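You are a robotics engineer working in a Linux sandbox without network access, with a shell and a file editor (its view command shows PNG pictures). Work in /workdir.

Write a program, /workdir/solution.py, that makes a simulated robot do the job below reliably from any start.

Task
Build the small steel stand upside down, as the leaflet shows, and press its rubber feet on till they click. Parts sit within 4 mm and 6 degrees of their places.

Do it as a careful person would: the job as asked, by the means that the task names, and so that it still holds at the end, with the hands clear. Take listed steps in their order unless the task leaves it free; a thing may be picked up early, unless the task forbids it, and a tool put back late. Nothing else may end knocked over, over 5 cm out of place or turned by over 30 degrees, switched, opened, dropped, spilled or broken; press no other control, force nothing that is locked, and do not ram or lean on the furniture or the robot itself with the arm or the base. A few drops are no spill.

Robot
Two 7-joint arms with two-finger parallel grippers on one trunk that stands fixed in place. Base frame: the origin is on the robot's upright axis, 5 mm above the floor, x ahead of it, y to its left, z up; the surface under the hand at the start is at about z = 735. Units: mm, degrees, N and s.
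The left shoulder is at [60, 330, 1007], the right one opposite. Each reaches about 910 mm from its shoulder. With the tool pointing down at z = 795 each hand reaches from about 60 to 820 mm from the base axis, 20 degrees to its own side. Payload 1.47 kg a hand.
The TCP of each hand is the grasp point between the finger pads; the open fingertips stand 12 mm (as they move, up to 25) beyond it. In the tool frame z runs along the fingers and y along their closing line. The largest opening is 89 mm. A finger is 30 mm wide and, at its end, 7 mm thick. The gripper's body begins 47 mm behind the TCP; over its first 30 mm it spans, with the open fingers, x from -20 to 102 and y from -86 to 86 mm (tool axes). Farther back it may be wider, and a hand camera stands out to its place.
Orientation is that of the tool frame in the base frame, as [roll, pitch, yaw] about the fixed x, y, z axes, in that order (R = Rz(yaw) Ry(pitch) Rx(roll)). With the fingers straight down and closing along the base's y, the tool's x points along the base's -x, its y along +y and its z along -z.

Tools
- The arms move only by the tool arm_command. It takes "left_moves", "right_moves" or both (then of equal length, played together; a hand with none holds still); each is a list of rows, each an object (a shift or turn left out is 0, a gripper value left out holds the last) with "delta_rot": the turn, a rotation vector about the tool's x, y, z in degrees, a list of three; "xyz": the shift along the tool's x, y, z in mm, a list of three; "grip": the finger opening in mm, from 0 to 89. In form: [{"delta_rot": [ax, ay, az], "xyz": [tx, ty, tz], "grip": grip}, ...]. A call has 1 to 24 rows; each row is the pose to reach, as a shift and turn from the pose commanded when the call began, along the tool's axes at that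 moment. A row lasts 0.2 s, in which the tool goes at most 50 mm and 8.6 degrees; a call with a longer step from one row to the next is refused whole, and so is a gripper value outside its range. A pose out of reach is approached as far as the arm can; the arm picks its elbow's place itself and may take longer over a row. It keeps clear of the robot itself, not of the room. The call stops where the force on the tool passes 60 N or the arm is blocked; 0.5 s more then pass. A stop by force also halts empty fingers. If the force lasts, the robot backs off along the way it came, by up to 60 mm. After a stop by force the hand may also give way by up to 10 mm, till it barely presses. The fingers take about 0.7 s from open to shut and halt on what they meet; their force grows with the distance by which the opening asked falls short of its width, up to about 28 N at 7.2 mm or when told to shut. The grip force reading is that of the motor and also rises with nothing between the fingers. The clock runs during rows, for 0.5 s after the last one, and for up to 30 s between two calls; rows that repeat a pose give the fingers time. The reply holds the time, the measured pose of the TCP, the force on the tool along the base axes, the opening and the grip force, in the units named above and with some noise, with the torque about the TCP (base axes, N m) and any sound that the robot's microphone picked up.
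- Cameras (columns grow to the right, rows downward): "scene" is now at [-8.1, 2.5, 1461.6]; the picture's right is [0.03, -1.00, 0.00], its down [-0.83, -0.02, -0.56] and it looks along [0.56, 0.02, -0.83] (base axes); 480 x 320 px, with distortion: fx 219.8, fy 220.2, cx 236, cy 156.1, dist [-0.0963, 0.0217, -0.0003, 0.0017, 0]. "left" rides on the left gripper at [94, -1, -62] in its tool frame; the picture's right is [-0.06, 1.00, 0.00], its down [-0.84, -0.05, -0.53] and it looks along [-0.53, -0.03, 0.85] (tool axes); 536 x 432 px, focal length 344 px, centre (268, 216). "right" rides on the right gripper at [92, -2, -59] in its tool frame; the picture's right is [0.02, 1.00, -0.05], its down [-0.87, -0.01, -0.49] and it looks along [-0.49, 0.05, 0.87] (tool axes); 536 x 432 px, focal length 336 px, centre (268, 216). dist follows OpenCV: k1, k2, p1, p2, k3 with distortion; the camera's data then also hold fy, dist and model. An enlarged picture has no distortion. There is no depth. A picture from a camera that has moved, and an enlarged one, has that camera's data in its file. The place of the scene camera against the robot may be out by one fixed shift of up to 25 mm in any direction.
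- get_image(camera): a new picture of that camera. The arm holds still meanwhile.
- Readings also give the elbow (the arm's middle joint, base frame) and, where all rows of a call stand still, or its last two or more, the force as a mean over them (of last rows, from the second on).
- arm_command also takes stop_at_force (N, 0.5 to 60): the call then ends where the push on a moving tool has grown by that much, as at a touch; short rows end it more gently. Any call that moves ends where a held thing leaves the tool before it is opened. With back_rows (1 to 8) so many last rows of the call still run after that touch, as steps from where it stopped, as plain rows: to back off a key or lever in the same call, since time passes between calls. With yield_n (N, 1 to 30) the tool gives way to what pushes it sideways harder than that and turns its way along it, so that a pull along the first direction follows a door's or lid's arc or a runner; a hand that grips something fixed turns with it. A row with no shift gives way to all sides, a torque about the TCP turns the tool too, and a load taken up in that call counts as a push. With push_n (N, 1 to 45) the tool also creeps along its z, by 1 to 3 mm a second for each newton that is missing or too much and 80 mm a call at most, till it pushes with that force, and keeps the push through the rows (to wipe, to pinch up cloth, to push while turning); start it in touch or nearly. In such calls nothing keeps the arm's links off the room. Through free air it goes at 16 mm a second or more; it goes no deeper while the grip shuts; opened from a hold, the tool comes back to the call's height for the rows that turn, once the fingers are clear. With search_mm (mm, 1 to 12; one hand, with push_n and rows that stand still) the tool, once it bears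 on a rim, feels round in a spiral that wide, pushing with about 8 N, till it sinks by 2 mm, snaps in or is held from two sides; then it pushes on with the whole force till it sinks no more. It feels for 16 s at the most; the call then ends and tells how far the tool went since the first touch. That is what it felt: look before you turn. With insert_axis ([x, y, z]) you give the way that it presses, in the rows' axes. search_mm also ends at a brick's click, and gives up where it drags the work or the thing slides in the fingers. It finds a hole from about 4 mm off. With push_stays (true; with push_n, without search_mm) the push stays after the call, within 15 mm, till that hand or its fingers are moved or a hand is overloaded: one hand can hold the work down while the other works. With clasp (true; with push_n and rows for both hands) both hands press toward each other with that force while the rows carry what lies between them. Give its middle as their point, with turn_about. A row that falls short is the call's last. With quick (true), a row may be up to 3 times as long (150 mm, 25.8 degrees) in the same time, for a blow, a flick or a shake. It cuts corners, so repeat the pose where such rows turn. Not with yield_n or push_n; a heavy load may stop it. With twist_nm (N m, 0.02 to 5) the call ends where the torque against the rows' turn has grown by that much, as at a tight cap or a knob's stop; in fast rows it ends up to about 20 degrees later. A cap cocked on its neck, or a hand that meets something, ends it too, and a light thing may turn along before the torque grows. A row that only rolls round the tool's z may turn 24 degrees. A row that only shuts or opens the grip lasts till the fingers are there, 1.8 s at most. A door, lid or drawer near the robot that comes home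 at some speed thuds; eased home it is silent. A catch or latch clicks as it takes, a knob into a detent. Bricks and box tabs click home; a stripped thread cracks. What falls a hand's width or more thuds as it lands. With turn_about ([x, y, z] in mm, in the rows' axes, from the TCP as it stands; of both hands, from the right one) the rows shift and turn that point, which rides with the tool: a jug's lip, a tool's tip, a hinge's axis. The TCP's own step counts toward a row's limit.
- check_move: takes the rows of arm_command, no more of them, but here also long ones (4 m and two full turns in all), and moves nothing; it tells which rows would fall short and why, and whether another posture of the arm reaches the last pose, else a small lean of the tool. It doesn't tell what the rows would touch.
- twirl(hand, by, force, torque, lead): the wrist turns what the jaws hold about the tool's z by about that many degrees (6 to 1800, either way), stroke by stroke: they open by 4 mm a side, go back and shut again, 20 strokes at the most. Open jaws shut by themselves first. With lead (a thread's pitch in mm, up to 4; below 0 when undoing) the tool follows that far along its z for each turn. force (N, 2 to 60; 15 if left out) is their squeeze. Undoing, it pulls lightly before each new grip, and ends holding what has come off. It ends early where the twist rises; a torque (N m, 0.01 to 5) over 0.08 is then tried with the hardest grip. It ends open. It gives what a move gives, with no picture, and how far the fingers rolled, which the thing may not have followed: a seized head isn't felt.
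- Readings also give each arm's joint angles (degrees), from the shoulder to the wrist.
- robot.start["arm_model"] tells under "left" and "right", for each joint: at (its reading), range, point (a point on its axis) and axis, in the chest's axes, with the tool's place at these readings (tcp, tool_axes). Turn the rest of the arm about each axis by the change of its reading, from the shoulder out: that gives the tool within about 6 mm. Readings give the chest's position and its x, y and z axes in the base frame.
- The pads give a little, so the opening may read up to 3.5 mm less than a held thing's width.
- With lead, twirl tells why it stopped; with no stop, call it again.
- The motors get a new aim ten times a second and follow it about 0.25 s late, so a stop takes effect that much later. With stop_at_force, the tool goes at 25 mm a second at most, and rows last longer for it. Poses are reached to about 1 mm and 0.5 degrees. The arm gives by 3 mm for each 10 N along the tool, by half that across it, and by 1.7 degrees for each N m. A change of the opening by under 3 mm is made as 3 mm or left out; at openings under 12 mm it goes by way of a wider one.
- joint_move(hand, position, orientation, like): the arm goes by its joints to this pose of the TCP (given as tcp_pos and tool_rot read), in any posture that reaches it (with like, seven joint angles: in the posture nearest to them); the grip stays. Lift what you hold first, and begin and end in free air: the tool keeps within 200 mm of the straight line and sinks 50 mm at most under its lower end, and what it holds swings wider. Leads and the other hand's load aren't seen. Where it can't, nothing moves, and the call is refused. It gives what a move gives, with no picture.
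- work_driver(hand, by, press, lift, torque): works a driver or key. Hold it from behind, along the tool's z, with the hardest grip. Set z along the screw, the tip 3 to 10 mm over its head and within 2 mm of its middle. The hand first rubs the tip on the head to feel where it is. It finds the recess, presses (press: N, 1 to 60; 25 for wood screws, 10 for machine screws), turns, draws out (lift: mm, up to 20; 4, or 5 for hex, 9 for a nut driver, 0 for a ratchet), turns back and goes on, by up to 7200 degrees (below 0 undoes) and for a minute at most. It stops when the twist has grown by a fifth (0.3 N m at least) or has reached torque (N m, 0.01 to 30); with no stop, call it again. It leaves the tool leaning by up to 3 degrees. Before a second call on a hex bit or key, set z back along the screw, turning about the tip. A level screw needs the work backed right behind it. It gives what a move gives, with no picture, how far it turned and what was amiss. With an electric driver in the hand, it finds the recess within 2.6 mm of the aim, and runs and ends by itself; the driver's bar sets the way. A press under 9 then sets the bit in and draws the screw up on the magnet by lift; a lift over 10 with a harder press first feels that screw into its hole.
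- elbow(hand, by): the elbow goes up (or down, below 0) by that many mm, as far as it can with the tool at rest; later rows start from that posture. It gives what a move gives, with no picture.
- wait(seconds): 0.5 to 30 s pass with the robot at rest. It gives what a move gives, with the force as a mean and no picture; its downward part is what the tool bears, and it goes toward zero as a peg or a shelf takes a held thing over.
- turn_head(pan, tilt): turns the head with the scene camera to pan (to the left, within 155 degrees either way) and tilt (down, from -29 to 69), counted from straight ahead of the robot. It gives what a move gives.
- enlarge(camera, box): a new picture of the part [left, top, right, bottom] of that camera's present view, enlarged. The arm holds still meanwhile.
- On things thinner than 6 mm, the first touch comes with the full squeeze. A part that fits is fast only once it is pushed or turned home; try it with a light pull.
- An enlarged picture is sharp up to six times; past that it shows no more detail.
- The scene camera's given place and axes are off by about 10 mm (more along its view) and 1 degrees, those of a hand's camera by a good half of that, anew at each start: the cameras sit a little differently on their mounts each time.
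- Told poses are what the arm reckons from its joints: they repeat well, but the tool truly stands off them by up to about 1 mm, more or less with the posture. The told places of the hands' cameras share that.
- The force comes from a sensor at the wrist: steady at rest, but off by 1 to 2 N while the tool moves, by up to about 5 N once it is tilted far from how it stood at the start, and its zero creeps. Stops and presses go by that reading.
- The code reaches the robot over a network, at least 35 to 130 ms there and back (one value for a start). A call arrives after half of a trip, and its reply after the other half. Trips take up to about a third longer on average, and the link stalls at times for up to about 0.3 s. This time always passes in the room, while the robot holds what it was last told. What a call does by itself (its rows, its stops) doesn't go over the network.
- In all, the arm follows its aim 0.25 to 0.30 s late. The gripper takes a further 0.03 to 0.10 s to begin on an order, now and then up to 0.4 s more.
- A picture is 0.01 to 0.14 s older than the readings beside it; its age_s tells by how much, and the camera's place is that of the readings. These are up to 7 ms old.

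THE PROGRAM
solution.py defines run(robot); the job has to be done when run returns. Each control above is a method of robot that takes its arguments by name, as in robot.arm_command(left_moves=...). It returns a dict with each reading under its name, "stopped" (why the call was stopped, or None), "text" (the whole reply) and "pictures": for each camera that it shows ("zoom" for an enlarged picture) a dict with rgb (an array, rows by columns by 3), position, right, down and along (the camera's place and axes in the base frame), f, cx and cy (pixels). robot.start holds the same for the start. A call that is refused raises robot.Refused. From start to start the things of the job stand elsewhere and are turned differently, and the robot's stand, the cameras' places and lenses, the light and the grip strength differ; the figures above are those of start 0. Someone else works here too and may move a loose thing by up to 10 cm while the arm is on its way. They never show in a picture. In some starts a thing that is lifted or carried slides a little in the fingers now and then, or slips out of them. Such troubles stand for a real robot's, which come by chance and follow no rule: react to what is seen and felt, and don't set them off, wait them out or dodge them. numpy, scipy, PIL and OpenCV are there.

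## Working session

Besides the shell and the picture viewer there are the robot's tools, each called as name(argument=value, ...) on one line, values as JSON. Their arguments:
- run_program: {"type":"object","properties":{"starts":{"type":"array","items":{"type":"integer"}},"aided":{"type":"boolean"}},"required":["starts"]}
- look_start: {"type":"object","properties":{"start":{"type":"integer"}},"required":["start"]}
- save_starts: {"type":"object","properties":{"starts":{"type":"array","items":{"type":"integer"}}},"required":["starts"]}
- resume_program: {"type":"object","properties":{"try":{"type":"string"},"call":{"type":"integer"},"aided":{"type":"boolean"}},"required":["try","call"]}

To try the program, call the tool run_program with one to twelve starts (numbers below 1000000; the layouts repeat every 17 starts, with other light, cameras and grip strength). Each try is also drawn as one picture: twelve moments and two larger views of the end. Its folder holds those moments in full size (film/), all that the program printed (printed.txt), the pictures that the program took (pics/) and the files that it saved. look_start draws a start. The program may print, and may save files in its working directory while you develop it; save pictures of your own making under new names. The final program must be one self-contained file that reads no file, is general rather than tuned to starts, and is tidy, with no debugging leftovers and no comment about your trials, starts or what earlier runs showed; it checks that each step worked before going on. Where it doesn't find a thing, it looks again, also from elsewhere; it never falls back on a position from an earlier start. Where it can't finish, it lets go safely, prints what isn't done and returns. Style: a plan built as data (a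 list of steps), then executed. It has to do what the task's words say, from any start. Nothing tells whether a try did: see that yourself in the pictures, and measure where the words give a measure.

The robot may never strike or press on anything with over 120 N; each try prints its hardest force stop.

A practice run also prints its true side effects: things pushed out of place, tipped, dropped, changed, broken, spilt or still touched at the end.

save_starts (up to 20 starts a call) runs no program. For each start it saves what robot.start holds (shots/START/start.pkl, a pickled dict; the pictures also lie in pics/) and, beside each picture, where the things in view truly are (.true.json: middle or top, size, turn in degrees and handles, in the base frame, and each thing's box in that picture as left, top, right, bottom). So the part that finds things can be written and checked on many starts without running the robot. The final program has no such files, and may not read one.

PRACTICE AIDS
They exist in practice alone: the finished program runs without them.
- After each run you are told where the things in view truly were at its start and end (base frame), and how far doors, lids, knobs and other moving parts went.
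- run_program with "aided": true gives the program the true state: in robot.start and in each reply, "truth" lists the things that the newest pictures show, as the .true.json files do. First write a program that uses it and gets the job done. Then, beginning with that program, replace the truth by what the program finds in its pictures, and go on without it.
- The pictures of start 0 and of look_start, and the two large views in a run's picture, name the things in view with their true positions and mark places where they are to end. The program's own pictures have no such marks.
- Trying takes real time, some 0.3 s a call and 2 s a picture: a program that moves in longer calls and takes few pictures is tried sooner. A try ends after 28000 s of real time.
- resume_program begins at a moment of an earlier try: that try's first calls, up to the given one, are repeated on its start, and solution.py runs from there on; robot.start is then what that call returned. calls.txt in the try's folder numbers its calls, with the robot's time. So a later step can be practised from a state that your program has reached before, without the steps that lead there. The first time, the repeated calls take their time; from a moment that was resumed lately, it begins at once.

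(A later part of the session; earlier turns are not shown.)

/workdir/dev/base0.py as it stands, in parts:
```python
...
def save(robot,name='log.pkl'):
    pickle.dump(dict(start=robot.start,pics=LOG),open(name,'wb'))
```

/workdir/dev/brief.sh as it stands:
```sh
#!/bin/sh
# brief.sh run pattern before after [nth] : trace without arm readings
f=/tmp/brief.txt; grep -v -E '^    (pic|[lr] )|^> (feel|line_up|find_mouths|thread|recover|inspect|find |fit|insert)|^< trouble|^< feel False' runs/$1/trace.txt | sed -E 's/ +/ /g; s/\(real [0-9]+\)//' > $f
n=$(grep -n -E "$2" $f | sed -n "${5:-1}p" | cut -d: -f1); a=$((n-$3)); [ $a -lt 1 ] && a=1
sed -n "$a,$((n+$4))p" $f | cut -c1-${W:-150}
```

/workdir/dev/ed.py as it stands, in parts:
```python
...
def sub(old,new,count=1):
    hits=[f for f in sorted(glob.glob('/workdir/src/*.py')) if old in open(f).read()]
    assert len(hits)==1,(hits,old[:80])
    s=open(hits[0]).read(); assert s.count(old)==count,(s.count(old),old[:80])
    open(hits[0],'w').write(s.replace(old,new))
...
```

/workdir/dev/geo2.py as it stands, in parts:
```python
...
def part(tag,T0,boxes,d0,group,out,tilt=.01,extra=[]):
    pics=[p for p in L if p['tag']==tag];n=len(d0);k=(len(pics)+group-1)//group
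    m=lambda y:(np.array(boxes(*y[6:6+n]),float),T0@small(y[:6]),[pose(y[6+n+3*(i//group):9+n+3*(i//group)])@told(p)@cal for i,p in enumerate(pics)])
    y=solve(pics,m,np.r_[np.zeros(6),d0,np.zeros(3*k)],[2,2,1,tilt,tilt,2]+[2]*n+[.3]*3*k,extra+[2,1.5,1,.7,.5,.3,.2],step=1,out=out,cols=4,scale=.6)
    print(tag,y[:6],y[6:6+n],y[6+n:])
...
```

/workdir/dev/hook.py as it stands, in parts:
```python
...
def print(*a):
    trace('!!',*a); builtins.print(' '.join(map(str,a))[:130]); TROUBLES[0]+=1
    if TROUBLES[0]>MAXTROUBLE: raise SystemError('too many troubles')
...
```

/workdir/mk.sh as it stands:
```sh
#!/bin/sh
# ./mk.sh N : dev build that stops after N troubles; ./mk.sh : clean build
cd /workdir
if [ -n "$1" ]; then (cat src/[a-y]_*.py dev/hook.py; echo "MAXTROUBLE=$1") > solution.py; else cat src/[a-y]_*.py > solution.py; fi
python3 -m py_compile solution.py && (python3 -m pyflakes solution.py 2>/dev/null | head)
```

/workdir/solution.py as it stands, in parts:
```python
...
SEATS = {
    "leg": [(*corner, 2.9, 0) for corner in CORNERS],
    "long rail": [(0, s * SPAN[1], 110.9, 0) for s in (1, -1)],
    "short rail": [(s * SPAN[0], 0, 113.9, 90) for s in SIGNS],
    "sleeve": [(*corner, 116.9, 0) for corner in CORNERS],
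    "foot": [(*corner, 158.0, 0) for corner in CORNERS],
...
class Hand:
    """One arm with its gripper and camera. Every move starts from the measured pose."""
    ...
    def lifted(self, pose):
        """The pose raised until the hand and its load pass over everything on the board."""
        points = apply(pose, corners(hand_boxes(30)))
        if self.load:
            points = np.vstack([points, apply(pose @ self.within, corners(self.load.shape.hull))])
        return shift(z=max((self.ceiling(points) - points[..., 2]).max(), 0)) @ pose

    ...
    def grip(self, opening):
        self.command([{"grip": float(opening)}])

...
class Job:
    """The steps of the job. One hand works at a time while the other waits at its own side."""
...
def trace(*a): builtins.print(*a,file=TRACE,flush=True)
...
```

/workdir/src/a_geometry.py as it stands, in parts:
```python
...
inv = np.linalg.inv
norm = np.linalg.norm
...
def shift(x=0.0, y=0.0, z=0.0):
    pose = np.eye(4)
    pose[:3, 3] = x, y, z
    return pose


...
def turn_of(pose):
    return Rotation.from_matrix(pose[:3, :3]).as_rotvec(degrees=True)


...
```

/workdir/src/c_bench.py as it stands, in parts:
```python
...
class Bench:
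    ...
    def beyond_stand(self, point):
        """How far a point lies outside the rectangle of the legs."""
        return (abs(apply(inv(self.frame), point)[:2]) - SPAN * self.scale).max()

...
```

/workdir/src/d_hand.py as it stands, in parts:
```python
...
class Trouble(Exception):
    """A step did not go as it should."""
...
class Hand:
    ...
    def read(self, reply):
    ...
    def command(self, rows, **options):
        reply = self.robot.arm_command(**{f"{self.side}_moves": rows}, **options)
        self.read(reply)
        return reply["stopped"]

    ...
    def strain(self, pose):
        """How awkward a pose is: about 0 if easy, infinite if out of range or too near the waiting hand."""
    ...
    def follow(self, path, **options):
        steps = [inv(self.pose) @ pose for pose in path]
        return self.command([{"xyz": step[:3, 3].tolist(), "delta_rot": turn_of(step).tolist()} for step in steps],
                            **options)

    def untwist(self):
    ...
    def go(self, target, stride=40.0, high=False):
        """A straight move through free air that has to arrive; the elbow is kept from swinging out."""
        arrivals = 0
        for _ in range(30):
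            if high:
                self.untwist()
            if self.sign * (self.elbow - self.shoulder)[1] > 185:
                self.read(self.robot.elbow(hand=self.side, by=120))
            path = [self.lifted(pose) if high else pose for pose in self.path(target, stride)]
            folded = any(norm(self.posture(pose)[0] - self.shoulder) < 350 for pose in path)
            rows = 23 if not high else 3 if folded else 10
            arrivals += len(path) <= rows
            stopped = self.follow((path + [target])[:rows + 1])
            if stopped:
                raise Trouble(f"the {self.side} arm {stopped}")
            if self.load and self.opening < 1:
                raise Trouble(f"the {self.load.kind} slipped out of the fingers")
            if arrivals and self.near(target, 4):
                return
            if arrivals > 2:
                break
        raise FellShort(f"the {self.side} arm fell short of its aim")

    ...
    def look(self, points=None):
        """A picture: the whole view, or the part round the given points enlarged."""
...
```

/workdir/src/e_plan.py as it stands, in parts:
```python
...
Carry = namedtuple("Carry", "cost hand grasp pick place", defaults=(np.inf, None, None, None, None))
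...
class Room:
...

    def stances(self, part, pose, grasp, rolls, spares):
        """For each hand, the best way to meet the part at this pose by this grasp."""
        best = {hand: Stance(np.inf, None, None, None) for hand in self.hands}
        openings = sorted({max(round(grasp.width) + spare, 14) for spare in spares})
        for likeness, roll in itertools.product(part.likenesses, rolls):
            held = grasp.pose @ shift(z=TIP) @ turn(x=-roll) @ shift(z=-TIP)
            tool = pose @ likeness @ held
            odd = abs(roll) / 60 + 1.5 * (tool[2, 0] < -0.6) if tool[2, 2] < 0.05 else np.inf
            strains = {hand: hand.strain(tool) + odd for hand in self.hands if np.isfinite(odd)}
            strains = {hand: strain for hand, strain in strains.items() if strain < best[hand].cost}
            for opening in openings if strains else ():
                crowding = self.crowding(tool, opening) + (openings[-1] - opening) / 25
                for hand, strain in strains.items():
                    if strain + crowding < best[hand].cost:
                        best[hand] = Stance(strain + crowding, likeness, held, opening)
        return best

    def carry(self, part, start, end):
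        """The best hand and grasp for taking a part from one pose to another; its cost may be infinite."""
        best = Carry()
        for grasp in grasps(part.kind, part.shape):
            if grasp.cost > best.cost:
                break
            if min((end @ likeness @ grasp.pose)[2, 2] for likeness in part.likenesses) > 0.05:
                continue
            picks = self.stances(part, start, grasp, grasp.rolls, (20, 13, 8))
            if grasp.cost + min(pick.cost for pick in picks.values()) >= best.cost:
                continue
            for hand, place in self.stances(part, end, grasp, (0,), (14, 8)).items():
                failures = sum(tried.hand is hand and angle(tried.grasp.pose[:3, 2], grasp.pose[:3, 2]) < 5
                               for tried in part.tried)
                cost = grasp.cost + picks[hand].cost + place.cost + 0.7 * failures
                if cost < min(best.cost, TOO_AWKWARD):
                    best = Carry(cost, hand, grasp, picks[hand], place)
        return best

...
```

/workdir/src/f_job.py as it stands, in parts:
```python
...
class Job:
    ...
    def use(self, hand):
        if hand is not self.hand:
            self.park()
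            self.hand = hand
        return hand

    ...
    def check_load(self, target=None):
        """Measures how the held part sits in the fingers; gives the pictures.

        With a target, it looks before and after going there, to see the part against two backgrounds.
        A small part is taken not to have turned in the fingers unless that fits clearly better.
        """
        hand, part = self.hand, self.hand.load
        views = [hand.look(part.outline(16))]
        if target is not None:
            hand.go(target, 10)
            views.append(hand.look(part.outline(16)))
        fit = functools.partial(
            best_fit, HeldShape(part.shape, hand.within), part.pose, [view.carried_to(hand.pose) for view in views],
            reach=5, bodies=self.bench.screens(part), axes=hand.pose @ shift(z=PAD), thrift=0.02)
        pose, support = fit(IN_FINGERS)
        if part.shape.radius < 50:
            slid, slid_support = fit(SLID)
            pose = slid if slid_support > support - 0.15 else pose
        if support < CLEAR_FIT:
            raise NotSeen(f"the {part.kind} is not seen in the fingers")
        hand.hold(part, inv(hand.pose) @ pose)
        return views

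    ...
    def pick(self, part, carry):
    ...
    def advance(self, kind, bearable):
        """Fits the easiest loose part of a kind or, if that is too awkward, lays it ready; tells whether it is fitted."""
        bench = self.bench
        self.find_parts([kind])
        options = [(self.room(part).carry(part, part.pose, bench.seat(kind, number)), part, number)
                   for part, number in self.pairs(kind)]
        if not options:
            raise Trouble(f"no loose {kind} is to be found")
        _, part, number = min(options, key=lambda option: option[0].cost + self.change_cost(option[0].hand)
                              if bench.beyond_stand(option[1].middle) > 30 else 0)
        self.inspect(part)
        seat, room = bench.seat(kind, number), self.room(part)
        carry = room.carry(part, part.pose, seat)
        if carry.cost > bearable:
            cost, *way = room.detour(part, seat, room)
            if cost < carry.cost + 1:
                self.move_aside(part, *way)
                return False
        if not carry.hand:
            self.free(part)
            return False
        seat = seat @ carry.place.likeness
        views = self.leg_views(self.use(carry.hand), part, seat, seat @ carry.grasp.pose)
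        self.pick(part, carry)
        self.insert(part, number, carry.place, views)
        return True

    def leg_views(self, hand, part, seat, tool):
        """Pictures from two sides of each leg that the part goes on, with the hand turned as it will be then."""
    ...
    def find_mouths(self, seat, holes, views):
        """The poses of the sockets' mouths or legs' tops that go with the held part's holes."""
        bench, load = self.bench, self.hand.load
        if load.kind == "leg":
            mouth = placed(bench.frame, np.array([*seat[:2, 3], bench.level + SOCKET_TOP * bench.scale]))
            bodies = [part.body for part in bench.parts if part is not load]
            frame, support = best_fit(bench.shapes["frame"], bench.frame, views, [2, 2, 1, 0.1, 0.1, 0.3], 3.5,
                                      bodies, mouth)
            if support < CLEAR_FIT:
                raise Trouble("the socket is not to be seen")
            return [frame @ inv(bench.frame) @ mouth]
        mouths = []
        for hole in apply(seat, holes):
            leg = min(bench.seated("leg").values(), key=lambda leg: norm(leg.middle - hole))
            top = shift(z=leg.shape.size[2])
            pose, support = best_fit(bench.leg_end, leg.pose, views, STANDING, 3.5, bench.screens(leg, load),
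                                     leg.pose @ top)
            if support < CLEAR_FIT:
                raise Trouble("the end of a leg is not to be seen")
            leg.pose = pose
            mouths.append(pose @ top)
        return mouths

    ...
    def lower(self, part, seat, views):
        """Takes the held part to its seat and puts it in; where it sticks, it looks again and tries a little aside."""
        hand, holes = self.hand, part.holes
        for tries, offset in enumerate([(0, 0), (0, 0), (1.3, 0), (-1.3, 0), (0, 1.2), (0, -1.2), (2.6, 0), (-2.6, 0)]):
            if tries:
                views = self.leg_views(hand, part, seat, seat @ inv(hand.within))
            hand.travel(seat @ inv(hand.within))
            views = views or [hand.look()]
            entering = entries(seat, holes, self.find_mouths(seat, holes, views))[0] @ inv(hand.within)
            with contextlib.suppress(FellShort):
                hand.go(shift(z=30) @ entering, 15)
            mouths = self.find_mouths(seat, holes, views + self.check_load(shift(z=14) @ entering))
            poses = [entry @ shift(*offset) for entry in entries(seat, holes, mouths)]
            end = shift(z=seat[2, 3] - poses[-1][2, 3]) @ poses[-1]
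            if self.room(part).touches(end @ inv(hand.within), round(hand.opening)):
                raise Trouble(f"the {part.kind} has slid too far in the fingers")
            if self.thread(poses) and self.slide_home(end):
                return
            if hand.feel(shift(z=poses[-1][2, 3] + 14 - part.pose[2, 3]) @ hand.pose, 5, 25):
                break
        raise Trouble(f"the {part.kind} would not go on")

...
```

```bash
cd /workdir && cat dev/ed.py && python3 - <<'E'
exec(open('dev/ed.py').read())
sub('''            pose = slid if slid_support > support - 0.15 else pose
''','''            pose = slid if slid_support > support - 0.1 - 0.03 * norm(turn_of(inv(slid) @ pose)) else pose
''')
sub('''        return self.command([{"xyz": step[:3, 3].tolist(), "delta_rot": turn_of(step).tolist()} for step in steps],
                            **options)
''','''        rows = [{"xyz": step[:3, 3].tolist(), "delta_rot": turn_of(step).tolist()} for step in steps]
        stopped = self.command(rows, **options)
        if self.load and (self.opening < 1 or "left the tool" in str(stopped)):
            raise Trouble(f"the {self.load.kind} slipped out of the fingers")
        return stopped
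''')
sub('''            if self.load and self.opening < 1:
                raise Trouble(f"the {self.load.kind} slipped out of the fingers")
            if arrivals''','''            if arrivals''')
sub('''    def stances(self, part, pose, grasp, rolls, spares):
        """For each hand, the best way to meet the part at this pose by this grasp."""''','''    def stances(self, part, pose, grasp, rolls, spares, lift=0):
        """For each hand, the best way to meet the part at this pose by this grasp, with reach left for a lift."""''')
sub('''            strains = {hand: hand.strain(tool) + odd for hand in self.hands if np.isfinite(odd)}''',
'''            strains = {hand: hand.strain(shift(z=lift) @ tool) + odd for hand in self.hands if np.isfinite(odd)}''')
sub('''        best = Carry()
        for grasp in''','''        best, lift = Carry(), {"foot": 0, "leg": 20}.get(part.kind, 45)
        for grasp in''')
sub('''self.stances(part, end, grasp, (0,), (14, 8)).items()''','''self.stances(part, end, grasp, (0,), (14, 8), lift).items()''')
sub('''        views = self.leg_views(self.use(carry.hand), part, seat, seat @ carry.grasp.pose)
        self.pick(part, carry)''','''        clear = bench.beyond_stand(part.middle) > 30
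        views = self.leg_views(self.use(carry.hand), part, seat, seat @ carry.grasp.pose) if clear else []
        self.pick(part, carry)''')
sub('''            bodies = [part.body for part in bench.parts if part is not load]
''','''            if not views:
                return [mouth]
            bodies = [part.body for part in bench.parts if part is not load]
''')
sub('''            if tries:
                views = self.leg_views''','''            if tries or not views:
                views = self.leg_views''')
sub('''            views = views or [hand.look()]
            entering''','''            entering''')
sub('''            mouths = self.find_mouths(seat, holes, views + self.check_load(shift(z=14) @ entering))
''','''            views = (views or [hand.look()]) + self.check_load(shift(z=14) @ entering)
            mouths = self.find_mouths(seat, holes, views)
''')
E
grep -h "left the tool" runs/023_start64/trace.txt | cut -c100-300; grep -h -m2 "left the tool" runs/023_start64/calls.txt | cut -c1-400; sed -n 1,225p src/a_geometry.py | grep -n -A60 "^KIT\|^SPAN" | head -90
```

```text
import glob
def sub(old,new,count=1):
    hits=[f for f in sorted(glob.glob('/workdir/src/*.py')) if old in open(f).read()]
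    assert len(hits)==1,(hits,old[:80])
    s=open(hits[0]).read(); assert s.count(old)==count,(s.count(old),old[:80])
    open(hits[0],'w').write(s.replace(old,new))
def between(a,b,new):
    hits=[f for f in sorted(glob.glob('/workdir/src/*.py')) if a in open(f).read()]
    assert len(hits)==1,(hits,a[:80])
    s=open(hits[0]).read(); assert s.count(a)==1,a
    i=s.index(a); j=s.index(b,i+1) if b else len(s)
    open(hits[0],'w').write(s[:i]+new+s[j:])
d402 ey303 F [-0.1 -0.3 -0.3] o 0.0 ['stopped in row 9 (left hand): the held thing left the tool; the commanded pose is now the ']
188:SPAN = np.array([112.0, 82.0])
189-CORNERS = [SPAN * (sx, sy) for sy in (1, -1) for sx in SIGNS]
190-SOCKET_TOP, LEG_TOP = 39.8, 173.0
191-BOARD = block(430, 190, -12, 0)
192-HOLDERS = [block(17, 17, 0, 25, s * 315, y) for s in SIGNS for y in (50, 130)]
193-CHOCKS = [block(17.5, 17.5, 0, 8, *(corner + 11 * np.sign(corner))) for corner in CORNERS]
194-
195-
196-def rail_boxes(reach):
197-    boxes = [block(reach - 16, 16, 0, 3)]
198-    for s in SIGNS:
199-        boxes += ring(16, 10.87, 0, 3, x=s * reach)
200-        boxes.append(box(30 - reach, reach - 30, s * 13.6, s * 16, 3, 13.8))
201-    return boxes
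202-
203-
204:KIT = {
205-    "frame": (ring(SPAN + 15.55, SPAN + 13.0, 0, 24.8) + ring(SPAN + 13.0, SPAN - 13.5, 0, 2.9)
206-              + [wall for c in CORNERS for wall in ring(13.05, 11.75, 2.9, SOCKET_TOP, *c)]),
207-    "leg": ring(10, 8.6, 0, 170) + ring(14, 10, 105, 108),
208-    "long rail": rail_boxes(SPAN[0]),
209-    "short rail": rail_boxes(SPAN[1]),
210-    "sleeve": ring(13.1, 11.5, 0, 1.4) + ring(13.1, 10.5, 1.4, 39.9) + ring(13.1, 11.5, 39.9, 41.3),
211-    "foot": ring(14, 11.4, 0, 14.2) + [block(13.5, 13.5, 14.2, 14.7), block(13.95, 13.95, 14.7, 20.0)],
212-}
213-COLOUR = {"leg": "blue", "long rail": "blue", "short rail": "red", "foot": "black", "sleeve": "grey"}
214-SEATS = {
215-    "leg": [(*corner, 2.9, 0) for corner in CORNERS],
216-    "long rail": [(0, s * SPAN[1], 110.9, 0) for s in (1, -1)],
217-    "short rail": [(s * SPAN[0], 0, 113.9, 90) for s in SIGNS],
218-    "sleeve": [(*corner, 116.9, 0) for corner in CORNERS],
219-    "foot": [(*corner, 158.0, 0) for corner in CORNERS],
220-}
221-
222-
223-def stances_of(kind):
224-    """How a part can rest: as it sits in the stand or, unless it is flat, on its side."""
225-    return [np.eye(4)] if "rail" in kind else [np.eye(4), turn(y=90)]
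```

```bash
cd /workdir && cat > dev/inject.py <<'E'
# ---- dev only: lets go of parts in mid-carry, to exercise the recovery
RNG=[None]; DROP=[None]; DROPS={}
_pick=Job.pick
def _p(self,part,carry):
    _pick(self,part,carry)
    RNG[0]=RNG[0] or np.random.default_rng(int(abs(self.bench.frame[0,3])*100))
    DROP[0]=None
    if RNG[0].random()<PDROP[part.kind] and DROPS.get(part.kind,0)<2: DROP[0]=RNG[0].random()
Job.pick=_p
_go=Hand.go
def _g(self,target,stride=40.0,high=False):
    if high and self.load and DROP[0] is not None:
        path=[self.lifted(p) for p in self.path(target,stride)][:23]; k=int(DROP[0]*len(path)); DROP[0]=None
        DROPS[self.load.kind]=DROPS.get(self.load.kind,0)+1
        steps=[inv(self.pose)@p for p in path[:k+2]]
        rows=[{"xyz":s[:3,3].tolist(),"delta_rot":turn_of(s).tolist()} for s in steps]; rows[k]['grip']=self.opening+12
        self.command(rows); self.grip(0); trace('INJECTED',self.load.kind,self.load.middle)
        raise Trouble('test drop')
    return _go(self,target,stride,high)
Hand.go=_g
PDROP={'leg':0.3,'long rail':0.6,'short rail':0.6,'sleeve':0.4,'foot':0.4}
E
cat > mki.sh <<'E'
#!/bin/sh
cd /workdir; ./mk.sh $1; cat dev/inject.py >> solution.py; [ -n "$2" ] && echo "PDROP=dict(zip(SEATS,$2))" >> solution.py; python3 -m py_compile solution.py
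E
chmod +x mki.sh; ./mki.sh 22
```

```text
(no output)
```

run_program(starts=[68,70,72,73])

```text
start 68: the program ran to its end; ended at 2101 s after 1575 calls; force stops 0; side effects: none; picture: runs/024_start68/film.png
truly, at the start (base frame, mm): stand leg middle [476.0, 253.0, 827.0], turned 97.0 degrees; square sleeve middle [620.0, 58.0, 766.0], turned 97.0 degrees; stand leg middle [544.0, -341.0, 827.0], turned 97.0 degrees; square sleeve middle [636.0, -199.0, 766.0], turned -162.0 degrees; stand leg middle [620.0, -332.0, 827.0], turned 97.0 degrees; square sleeve middle [360.0, -294.0, 766.0], turned 81.0 degrees; stand leg middle [551.0, 261.0, 827.0], turned 97.0 degrees; square sleeve middle [267.0, 248.0, 766.0], turned -166.0 degrees; long rail middle [429.0, 119.0, 753.0], turned 14.0 degrees; long rail middle [441.0, 178.0, 753.0], turned -165.0 degrees; short rail middle [504.0, -247.0, 753.0], turned 32.0 degrees; short rail middle [301.0, -140.0, 753.0], turned -84.0 degrees; rubber foot middle [431.0, 309.0, 756.0], turned 108.0 degrees; rubber foot middle [335.0, -396.0, 756.0], turned 90.0 degrees; rubber foot middle [599.0, -381.0, 756.0], turned -70.0 degrees; rubber foot middle [367.0, 278.0, 756.0], turned -152.0 degrees
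truly, at the end (base frame, mm): stand leg middle [401.0, 252.0, 759.0], turned 151.0 degrees; square sleeve middle [620.0, 58.0, 766.0], turned 97.0 degrees; stand leg middle [398.0, -164.0, 830.0], turned 97.0 degrees; square sleeve middle [636.0, -199.0, 766.0], turned -162.0 degrees; stand leg middle [552.0, -146.0, 830.0], turned -173.0 degrees; square sleeve middle [360.0, -294.0, 766.0], turned 81.0 degrees; stand leg middle [528.0, 65.0, 830.0], turned 96.0 degrees; square sleeve middle [267.0, 248.0, 766.0], turned -166.0 degrees; long rail middle [429.0, 119.0, 753.0], turned 14.0 degrees; long rail middle [441.0, 178.0, 753.0], turned -165.0 degrees; short rail middle [504.0, -247.0, 753.0], turned 32.0 degrees; short rail middle [301.0, -140.0, 753.0], turned -84.0 degrees; rubber foot middle [431.0, 309.0, 756.0], turned 108.0 degrees; rubber foot middle [335.0, -396.0, 756.0], turned 90.0 degrees; rubber foot middle [599.0, -381.0, 756.0], turned -70.0 degrees; rubber foot middle [377.0, 305.0, 756.0], turned -157.0 degrees
fit leg 1: a part was not where it had been
fit leg 3: test drop
fit leg 4: a part was not where it had been
fit leg 4: no loose leg is to be found
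fit leg 4: no loose leg is to be found
fit leg 4: the left arm stopped in row 4 (left hand): the arm was blocked (forearm on something outside); the commanded pose is no
fit leg 4: no loose leg is to be found
fit leg 4: no loose leg is to be found
fit leg 4: no loose leg is to be found
fit leg 4: no loose leg is to be found
fit leg 4: the left arm stopped in row 4 (left hand): the arm was blocked; the commanded pose is now the measured one
fit leg 4: the left arm stopped in row 4 (left hand): the arm was blocked; the commanded pose is now the measured one
fit leg 4: no loose leg is to be found
fit leg 4: the left arm stopped in row 4 (left hand): the arm was blocked; the commanded pose is now the measured one
Not done: fit leg 4; fit long rail 1; fit long rail 2; fit short rail 1; fit short rail 2; fit sleeve 1; fit sleeve 2; fit sleeve

start 70: the program ran to its end; ended at 3013 s after 2016 calls; force stops 0; side effects: none; picture: runs/024_start70/film.png
truly, at the start (base frame, mm): stand leg middle [555.0, 227.0, 836.0], turned 178.0 degrees; square sleeve middle [619.0, -21.0, 774.0], turned -146.0 degrees; stand leg middle [526.0, -375.0, 836.0], turned 87.0 degrees; square sleeve middle [350.0, -261.0, 774.0], turned 19.0 degrees; stand leg middle [602.0, -379.0, 836.0], turned 87.0 degrees; square sleeve middle [647.0, -327.0, 774.0], turned 82.0 degrees; stand leg middle [632.0, 223.0, 836.0], turned 87.0 degrees; square sleeve middle [680.0, 240.0, 774.0], turned -155.0 degrees; long rail middle [511.0, 97.0, 761.0], turned -174.0 degrees; long rail middle [512.0, 175.0, 761.0], turned 177.0 degrees; short rail middle [649.0, -260.0, 761.0], turned 34.0 degrees; short rail middle [368.0, -332.0, 761.0], turned -154.0 degrees; rubber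 foot middle [602.0, 290.0, 764.0], turned 110.0 degrees; rubber foot middle [643.0, -446.0, 764.0], turned -170.0 degrees; rubber foot middle [447.0, 257.0, 764.0], turned 87.0 degrees; stand frame middle [493.0, -71.0, 773.0], turned -93.0 degrees
truly, at the end (base frame, mm): stand leg middle [420.0, 39.0, 838.0], turned -3.0 degrees; square sleeve middle [370.0, 274.0, 774.0], turned -3.0 degrees; stand leg middle [409.0, -174.0, 838.0], turned 87.0 degrees; square sleeve middle [350.0, -261.0, 774.0], turned 19.0 degrees; stand leg middle [566.0, -182.0, 838.0], turned 87.0 degrees; square sleeve middle [647.0, -327.0, 774.0], turned 82.0 degrees; stand leg middle [603.0, 121.0, 773.0], turned -49.0 degrees; square sleeve middle [680.0, 240.0, 774.0], turned -155.0 degrees; long rail middle [510.0, 97.0, 761.0], turned -173.0 degrees; long rail middle [512.0, 173.0, 761.0], turned 177.0 degrees; short rail middle [649.0, -260.0, 761.0], turned 34.0 degrees; short rail middle [368.0, -332.0, 761.0], turned -154.0 degrees; rubber foot middle [602.0, 290.0, 764.0], turned 110.0 degrees; rubber foot middle [643.0, -446.0, 764.0], turned -170.0 degrees; rubber foot middle [296.0, -455.0, 764.0], turned -42.0 degrees; rubber foot middle [447.0, 257.0, 764.0], turned 87.0 degrees
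fit leg 1: test drop
fit leg 1: test drop
fit leg 4: no loose leg is to be found
fit leg 4: no loose leg is to be found
fit leg 4: no loose leg is to be found
fit leg 4: no loose leg is to be found
fit leg 4: no loose leg is to be found
fit leg 4: no loose leg is to be found
fit leg 4: no loose leg is to be found
fit leg 4: no loose leg is to be found
fit leg 4: no loose leg is to be found
fit leg 4: no loose leg is to be found
fit leg 4: no loose leg is to be found
fit leg 4: no loose leg is to be found
Not done: fit leg 4; fit long rail 1; fit long rail 2; fit short rail 1; fit short rail 2; fit sleeve 1; fit sleeve 2; fit sleeve

start 72: the program ran to its end; ended at 1733 s after 1165 calls; force stops 0; side effects: st long0 was dropped, not set down; st leg1 was dropped, not set down; picture: runs/024_start72/film.png
truly, at the start (base frame, mm): stand leg middle [542.0, 296.0, 828.0], turned 98.0 degrees; square sleeve middle [534.0, 335.0, 764.0], turned 7.0 degrees; stand leg middle [610.0, -328.0, 828.0], turned 96.0 degrees; square sleeve middle [398.0, -34.0, 764.0], turned -153.0 degrees; stand leg middle [689.0, -320.0, 828.0], turned 96.0 degrees; square sleeve middle [719.0, -122.0, 764.0], turned -10.0 degrees; stand leg middle [621.0, 304.0, 828.0], turned -88.0 degrees; square sleeve middle [379.0, 411.0, 752.0], turned 85.0 degrees; long rail middle [522.0, 157.0, 751.0], turned 175.0 degrees; long rail middle [507.0, 237.0, 751.0], turned -170.0 degrees; short rail middle [534.0, -189.0, 751.0], turned -176.0 degrees; short rail middle [554.0, -281.0, 751.0], turned -2.0 degrees; rubber foot middle [330.0, 239.0, 754.0], turned 110.0 degrees; rubber foot middle [696.0, -379.0, 754.0], turned -141.0 degrees; rubber foot middle [388.0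, -127.0, 754.0], turned -142.0 degrees; rubber foot middle [529.0, 392.0, 754.0], turned 133.0 degrees
truly, at the end (base frame, mm): stand leg middle [433.0, 80.0, 831.0], turned 6.0 degrees; square sleeve middle [534.0, 335.0, 764.0], turned 7.0 degrees; stand leg middle [620.0, -124.0, 831.0], turned 6.0 degrees; square sleeve middle [398.0, -34.0, 764.0], turned -153.0 degrees; stand leg middle [457.0, -141.0, 831.0], turned 96.0 degrees; square sleeve middle [719.0, -122.0, 764.0], turned -10.0 degrees; stand leg middle [587.0, 127.0, 788.0], turned -130.0 degrees; square sleeve middle [379.0, 411.0, 752.0], turned 85.0 degrees; long rail middle [417.0, -296.0, 751.0], turned 96.0 degrees; long rail middle [446.0, -31.0, 861.0], turned 96.0 degrees; short rail middle [534.0, -189.0, 751.0], turned -176.0 degrees; short rail middle [555.0, -283.0, 751.0], turned -1.0 degrees; rubber foot middle [330.0, 239.0, 754.0], turned 110.0 degrees; rubber foot middle [696.0, -379.0, 754.0], turned -141.0 degrees; rubber foot middle [388.0, -127.0, 754.0], turned -142.0 degrees; rubber foot middle [529.0, 392.0, 754.0], turned 133.0 degrees
fit leg 1: test drop
fit leg 1: test drop
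fit long rail 2: the long rail was no longer there
fit long rail 2: test drop
fit long rail 2: test drop
fit long rail 2: the end of a leg is not to be seen
fit long rail 2: the end of a leg is not to be seen
fit long rail 2: the long rail was no longer there
fit long rail 2: the long rail was no longer there
fit long rail 2: the end of a leg is not to be seen
fit long rail 2: the end of a leg is not to be seen
fit long rail 2: the end of a leg is not to be seen
fit long rail 2: the end of a leg is not to be seen
fit long rail 2: the long rail was no longer there
Not done: fit long rail 2; fit short rail 1; fit short rail 2; fit sleeve 1; fit sleeve 2; fit sleeve 3; fit sleeve 4; fit foot 1;

start 73: the program ran to its end; ended at 2088 s after 1187 calls; force stops 0; side effects: st long1 was dropped, not set down; st sleeve3 was dropped, not set down; st short0 was dropped, not set down; st leg2 was dropped, not set down; picture: runs/024_start73/film.png
truly, at the start (base frame, mm): stand leg middle [643.0, 202.0, 832.0], turned 84.0 degrees; square sleeve middle [771.0, 253.0, 768.0], turned 112.0 degrees; stand leg middle [573.0, -420.0, 832.0], turned 84.0 degrees; square sleeve middle [713.0, -411.0, 768.0], turned 110.0 degrees; stand leg middle [652.0, -429.0, 832.0], turned 88.0 degrees; square sleeve middle [411.0, -322.0, 768.0], turned 135.0 degrees; stand leg middle [722.0, 193.0, 832.0], turned 84.0 degrees; square sleeve middle [717.0, 272.0, 768.0], turned 16.0 degrees; long rail middle [582.0, 63.0, 755.0], turned 175.0 degrees; long rail middle [582.0, 153.0, 755.0], turned 174.0 degrees; short rail middle [557.0, -295.0, 755.0], turned 156.0 degrees; short rail middle [704.0, -178.0, 755.0], turned -99.0 degrees; rubber foot middle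 [598.0, 287.0, 758.0], turned -37.0 degrees; rubber foot middle [436.0, -488.0, 758.0], turned 17.0 degrees; rubber foot middle [417.0, -418.0, 758.0], turned -42.0 degrees; rubber foot middle [531.0, 296.0, 758.0], turned 88.0 degrees
truly, at the end (base frame, mm): stand leg middle [490.0, 16.0, 835.0], turned -7.0 degrees; square sleeve middle [653.0, -2.0, 884.0], turned 83.0 degrees; stand leg middle [465.0, -205.0, 835.0], turned 84.0 degrees; square sleeve middle [628.0, -223.0, 884.0], turned 174.0 degrees; stand leg middle [628.0, -223.0, 835.0], turned -6.0 degrees; square sleeve middle [465.0, -205.0, 884.0], turned 174.0 degrees; square sleeve middle [490.0, 16.0, 884.0], turned -97.0 degrees; long rail middle [641.0, -112.0, 865.0], turned -96.0 degrees; long rail middle [478.0, -95.0, 865.0], turned -96.0 degrees; short rail middle [546.0, -213.0, 868.0], turned 174.0 degrees; short rail middle [572.0, 7.0, 868.0], turned 173.0 degrees; rubber foot middle [653.0, -2.0, 917.0], turned -97.0 degrees; rubber foot middle [543.0, -443.0, 762.0], turned -142.0 degrees; rubber foot middle [465.0, -205.0, 917.0], turned -6.0 degrees; rubber foot middle [490.0, 17.0, 917.0], turned -6.0 degrees; tumbler middle [530.0, 516.0, 782.0], turned 94.0 degrees
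fit leg 2: test drop
fit long rail 2: test drop
fit short rail 1: the short rail does not sit in its seat
fit short rail 1: the short rail slipped out of the fingers
fit short rail 1: the short rail does not sit in its seat
fit sleeve 3: test drop
fit foot 4: test drop
fit foot 4: there is no way to grasp the foot
fit foot 4: there is no way to grasp the foot
fit foot 4: there is no way to grasp the foot
fit foot 4: there is no way to grasp the foot
fit foot 4: there is no way to grasp the foot
fit foot 4: there is no way to grasp the foot
fit foot 4: there is no way to grasp the foot
fit foot 4: there is no way to grasp the foot
fit foot 4: there is no way to grasp the foot
fit foot 4: there is no way to grasp the foot
fit foot 4: there is no way to grasp the foot
Not done: fit foot 4; press foot 1 till it clicks; press foot 2 till it clicks; press foot 3 till it clicks; press foot 4 till it
```

```bash
cd /workdir && ls runs/024_start68/film | head -20; python3 - <<'E'
from PIL import Image
import glob
ims=[]
for s in (68,70,72,73):
    f=sorted(glob.glob(f'/workdir/runs/024_start{s}/film/*'))
    im=Image.open(f'/workdir/runs/024_start{s}/film.png'); print(im.size)
    W,H=im.size
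    ims.append(im.crop((0,H-int(W/2*0.75),W,H)))
w,h=ims[0].size
M=Image.new('RGB',(w,4*h))
for i,im in enumerate(ims): M.paste(im,(0,i*h))
M.save('/tmp/m.png');print(M.size)
E
```

```text
00_0s.png
01_49s.png
02_110s.png
03_188s.png
04_303s.png
05_475s.png
06_730s.png
07_900s.png
08_1111s.png
09_1368s.png
10_1771s.png
11_2101s.png
(1280, 1000)
(1280, 1000)
(1280, 1000)
(1280, 1000)
(1280, 1920)
```

View /tmp/m.png

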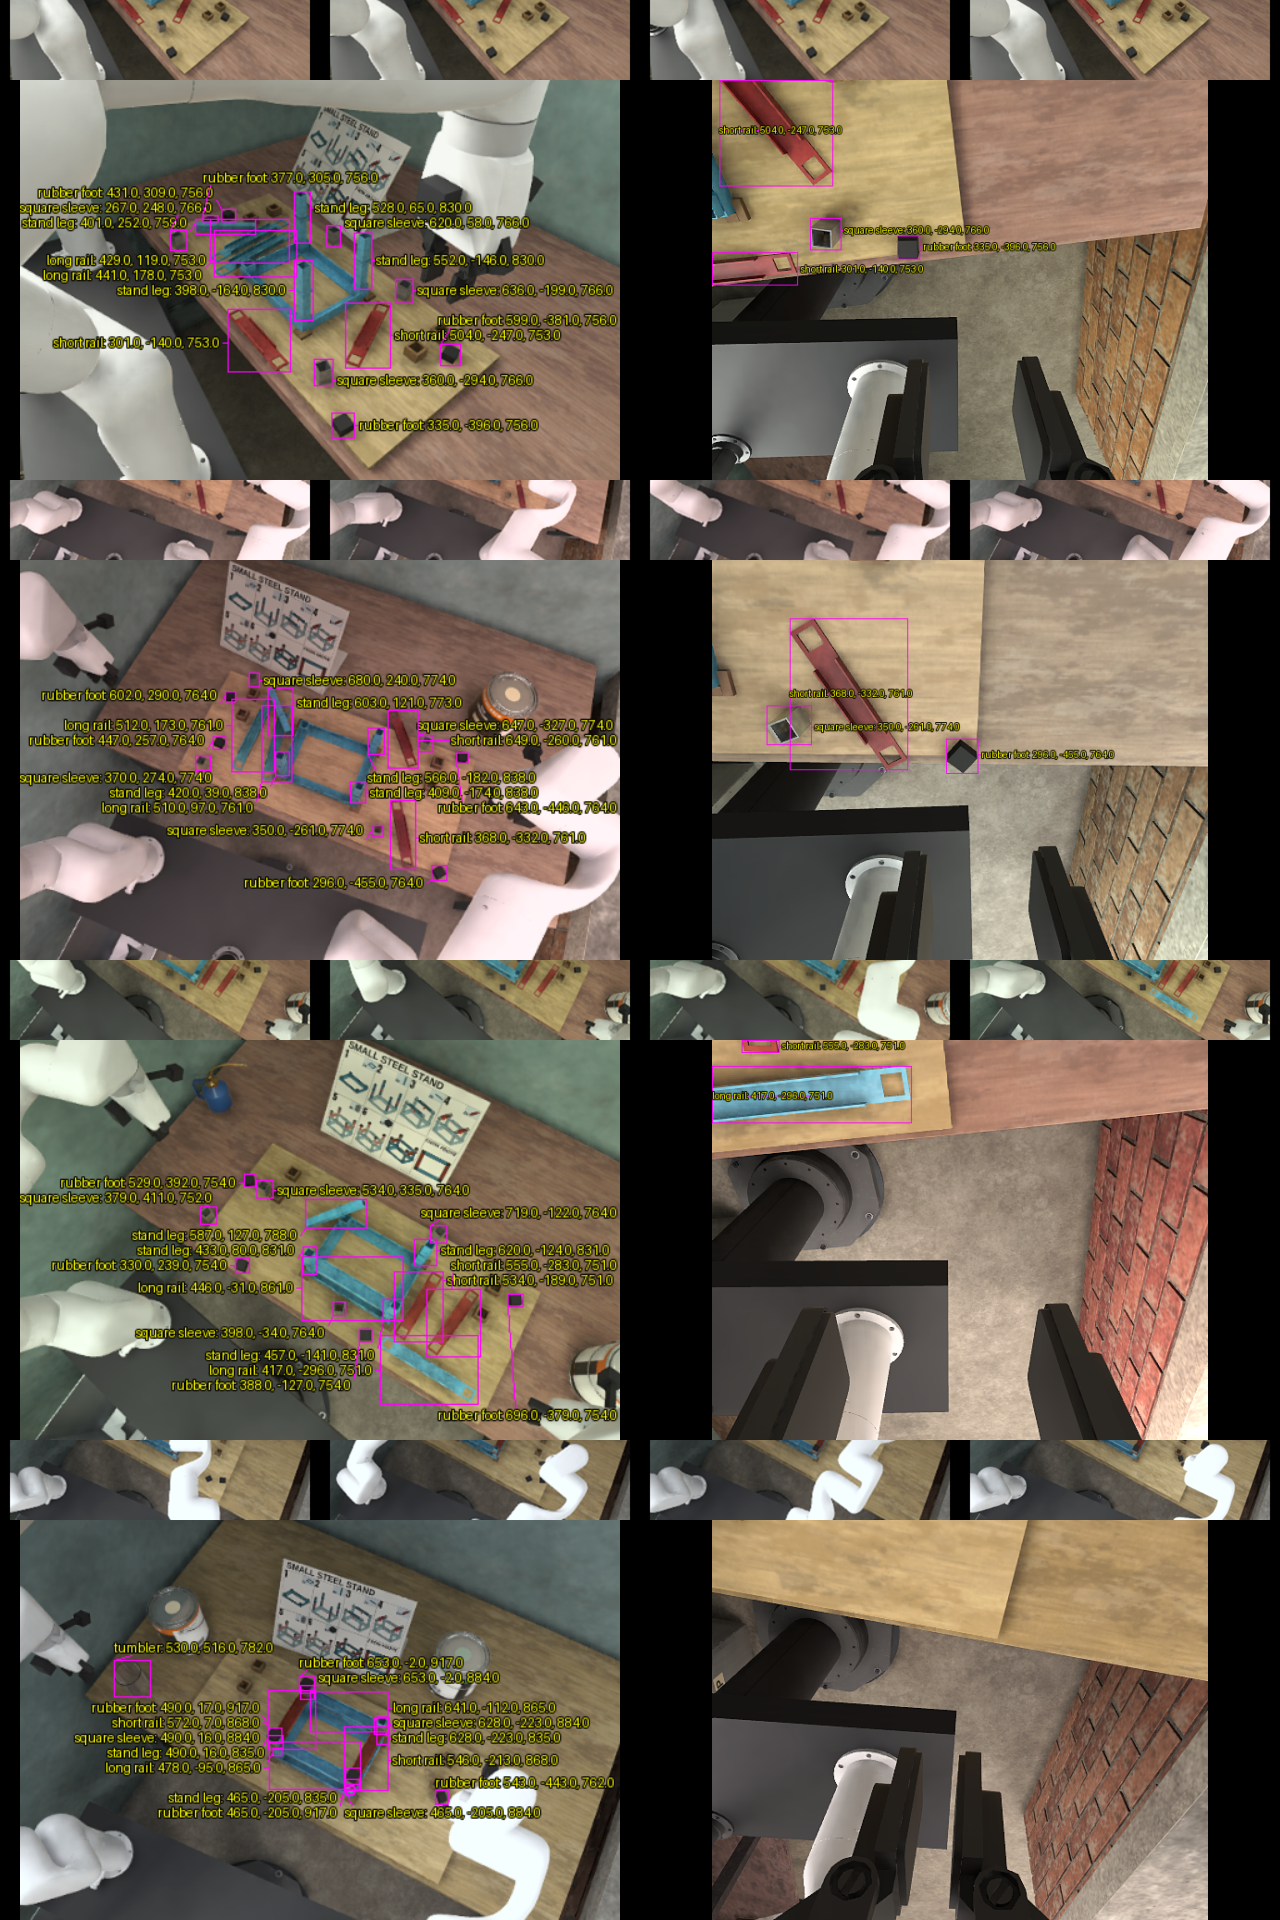

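```bash
cd /workdir && W=150 dev/brief.sh 024_start68 "INJECTED" 3 45 1 | grep -v -E 'find_mouths|line_up|thread'; echo; W=150 dev/brief.sh 024_start70 "INJECTED" 3 32 1| grep -v -E 'find_mouths|line_up|thread'; ls dev
```

```text
< inspect [474.78 251.86 828.18] [474.8 251.9 747.9] z[ 0. -0. 1.] yaw 6.4
> pick leg cost 0.0 left w19 lean 0 [ 0. 0. 152.] open 39/33 
 FIT 27 pick leg sup 0.80 d [ 0.38 -0.51 -0.47] [0.01 0. 0.06] pics [80]
INJECTED leg [ 411.32 125.97 1035.91]
!! fit leg 3: test drop
> forget leg [ 411.32 125.97 1035.91] 
< find leg False [549. 260. 827.]t0
< find leg True [549. 260. 827.]t0
> forget foot [365.33 277.63 754.97] 
< find leg False [549. 260. 827.]t0 [399. 252. 760.]t92
< find foot False [ 333. -395. 754.]t0 [430. 308. 755.]t0 [ 597. -382. 755.]t0 [375. 304. 756.]t0
 FIT 32 inspect leg sup 0.82 d [ 0.67 -0.04 0.79] [ 0.26 0.02 -0.03] pics [97, 98, 99]
< inspect [550.09 260.16 827.72] [550.1 260.2 747.4] z[-0. 0. 1.] yaw 6.4
> pick leg cost 0.0 left w19 lean 0 [ 0. 0. 152.] open 39/33 
 FIT 33 pick leg sup 0.83 d [ 0.01 -0.35 -0.2 ] [-0. 0. -0.42] pics [100]
 FIT 34 insert leg sup 0.78 d [-0.11 0.72 0.49] [ 0.2 0.01 -0.07] pics [102, 103]
 FIT 37 insert leg sup 0.71 d [-0.16 -0.06 0.06] [0.16 0.15 0. ] pics [105]
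< insert leg 0 off [-0.16 -0.06 0.06] tilt 0.2
> forget leg [399.07 251.61 760.14] 
< find leg False 
< find leg True 
< find leg False 
< find leg True 
< find leg False 
< find leg True 
!! fit leg 4: a part was not where it had been
< find leg False 
< find leg True 
< find leg False 
< find leg True 
< find leg False 
< find leg True 
!! fit leg 4: no loose leg is to be found
< find leg False 
< find leg True 
< find leg False 
< find leg True 
< find leg False 
< find leg True 
!! fit leg 4: no loose leg is to be found
< find leg False 
< find leg True 
< find leg False 

< inspect [555.02 227.38 836.45] [555. 227.4 755.4] z[0. 0. 1.] yaw -2.0
> pick leg cost 0.0 left w19 lean 0 [ 0. 0. 153.] open 39/33 
 FIT 16 pick leg sup 0.81 d [ 0.52 0.18 -0.28] [ 0. -0. 0.04] pics [42]
INJECTED leg [ 513.82 170.31 1046.57]
!! fit leg 1: test drop
> forget leg [ 513.82 170.21 1046.57] 
< find leg False [ 601. -379. 836.]t0 [ 526. -375. 835.]t0 [630. 225. 835.]t0
< find leg True [ 601. -379. 836.]t0 [ 526. -375. 835.]t0 [630. 225. 835.]t0 [502. 312. 768.]t92
 FIT 19 inspect leg sup 0.81 d [ 1.3 -0.8 1.22] [-0.11 -0.1 0.14] pics [47, 48, 49]
< inspect [631.52 223.73 836.49] [631.5 223.7 755.4] z[0. 0. 1.] yaw -92.4
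> pick leg cost 0.0 left w19 lean 0 [ 0. 0. 153.] open 39/33 
 FIT 20 pick leg sup 0.80 d [ 0.33 0.16 -0.07] [-0.01 0. 0.09] pics [50]
INJECTED leg [ 619.31 178.93 1044.72]
!! fit leg 1: test drop
> forget leg [ 619.31 178.93 1044.72] 
< find leg False [ 601. -379. 836.]t0 [ 526. -375. 835.]t0 [502. 312. 768.]t92
< find leg True [ 601. -379. 836.]t0 [ 526. -375. 835.]t0 [502. 312. 768.]t92
< find leg False [ 601. -379. 836.]t0 [ 526. -375. 835.]t0 [502. 312. 768.]t92
< find leg True [ 601. -379. 836.]t0 [ 526. -375. 835.]t0 [502. 312. 768.]t92
< find leg False [ 601. -379. 836.]t0 [ 526. -375. 835.]t0 [502. 312. 768.]t92
< find leg True [ 601. -379. 836.]t0 [ 526. -375. 835.]t0 [502. 312. 768.]t92
 FIT 27 inspect leg sup 0.87 d [0.15 0.25 0.12] [ 0.15 0.08 -0.29] pics [88, 89, 90]
< inspect [ 601.45 -378.9 835.67] [ 601.5 -378.9 754.6] z[ 0. -0. 1.] yaw -3.2
> pick leg cost 0.0 right w19 lean 0 [ 0. 0. 153.] open 39/33 
 FIT 28 pick leg sup 0.79 d [ 0.42 -0. -0.1 ] [ 0. -0. 0.05] pics [91]
 FIT 29 insert leg sup 0.82 d [-0.82 0.41 0.96] [-0.15 -0.18 0.01] pics [93, 94]
 FIT 32 insert leg sup 0.77 d [ 0.51 -1.39 -0.69] [ 0. 0. -0.26] pics [96]
< insert leg 1 off [ 0.51 -1.39 -0.69] tilt 0.0
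< find leg False [ 526. -375. 835.]t0 [502. 312. 768.]t92
< find leg True [ 526. -375. 835.]t0 [502. 312. 768.]t92
base0.py
brief.sh
cal0.npy
cal0.txt
cal0b.npy
ctx.sh
e1.py
e2.py
e2a.py
e3.py
e4.py
e5.py
ed.py
fitshow.py
fk.py
geo.py
geo2.py
geo_core.txt
hook.py
inject.py
lib.py
post.py
show.py
src_v1
sum.sh
sup.py
t1.py
t10.py
t11.py
t12.py
t13.py
t14.py
t15.py
t16.py
t17.py
t2.py
t3.py
t4.py
t5.py
t6.py
t7.py
t8.py
t9.py
truth.py
```

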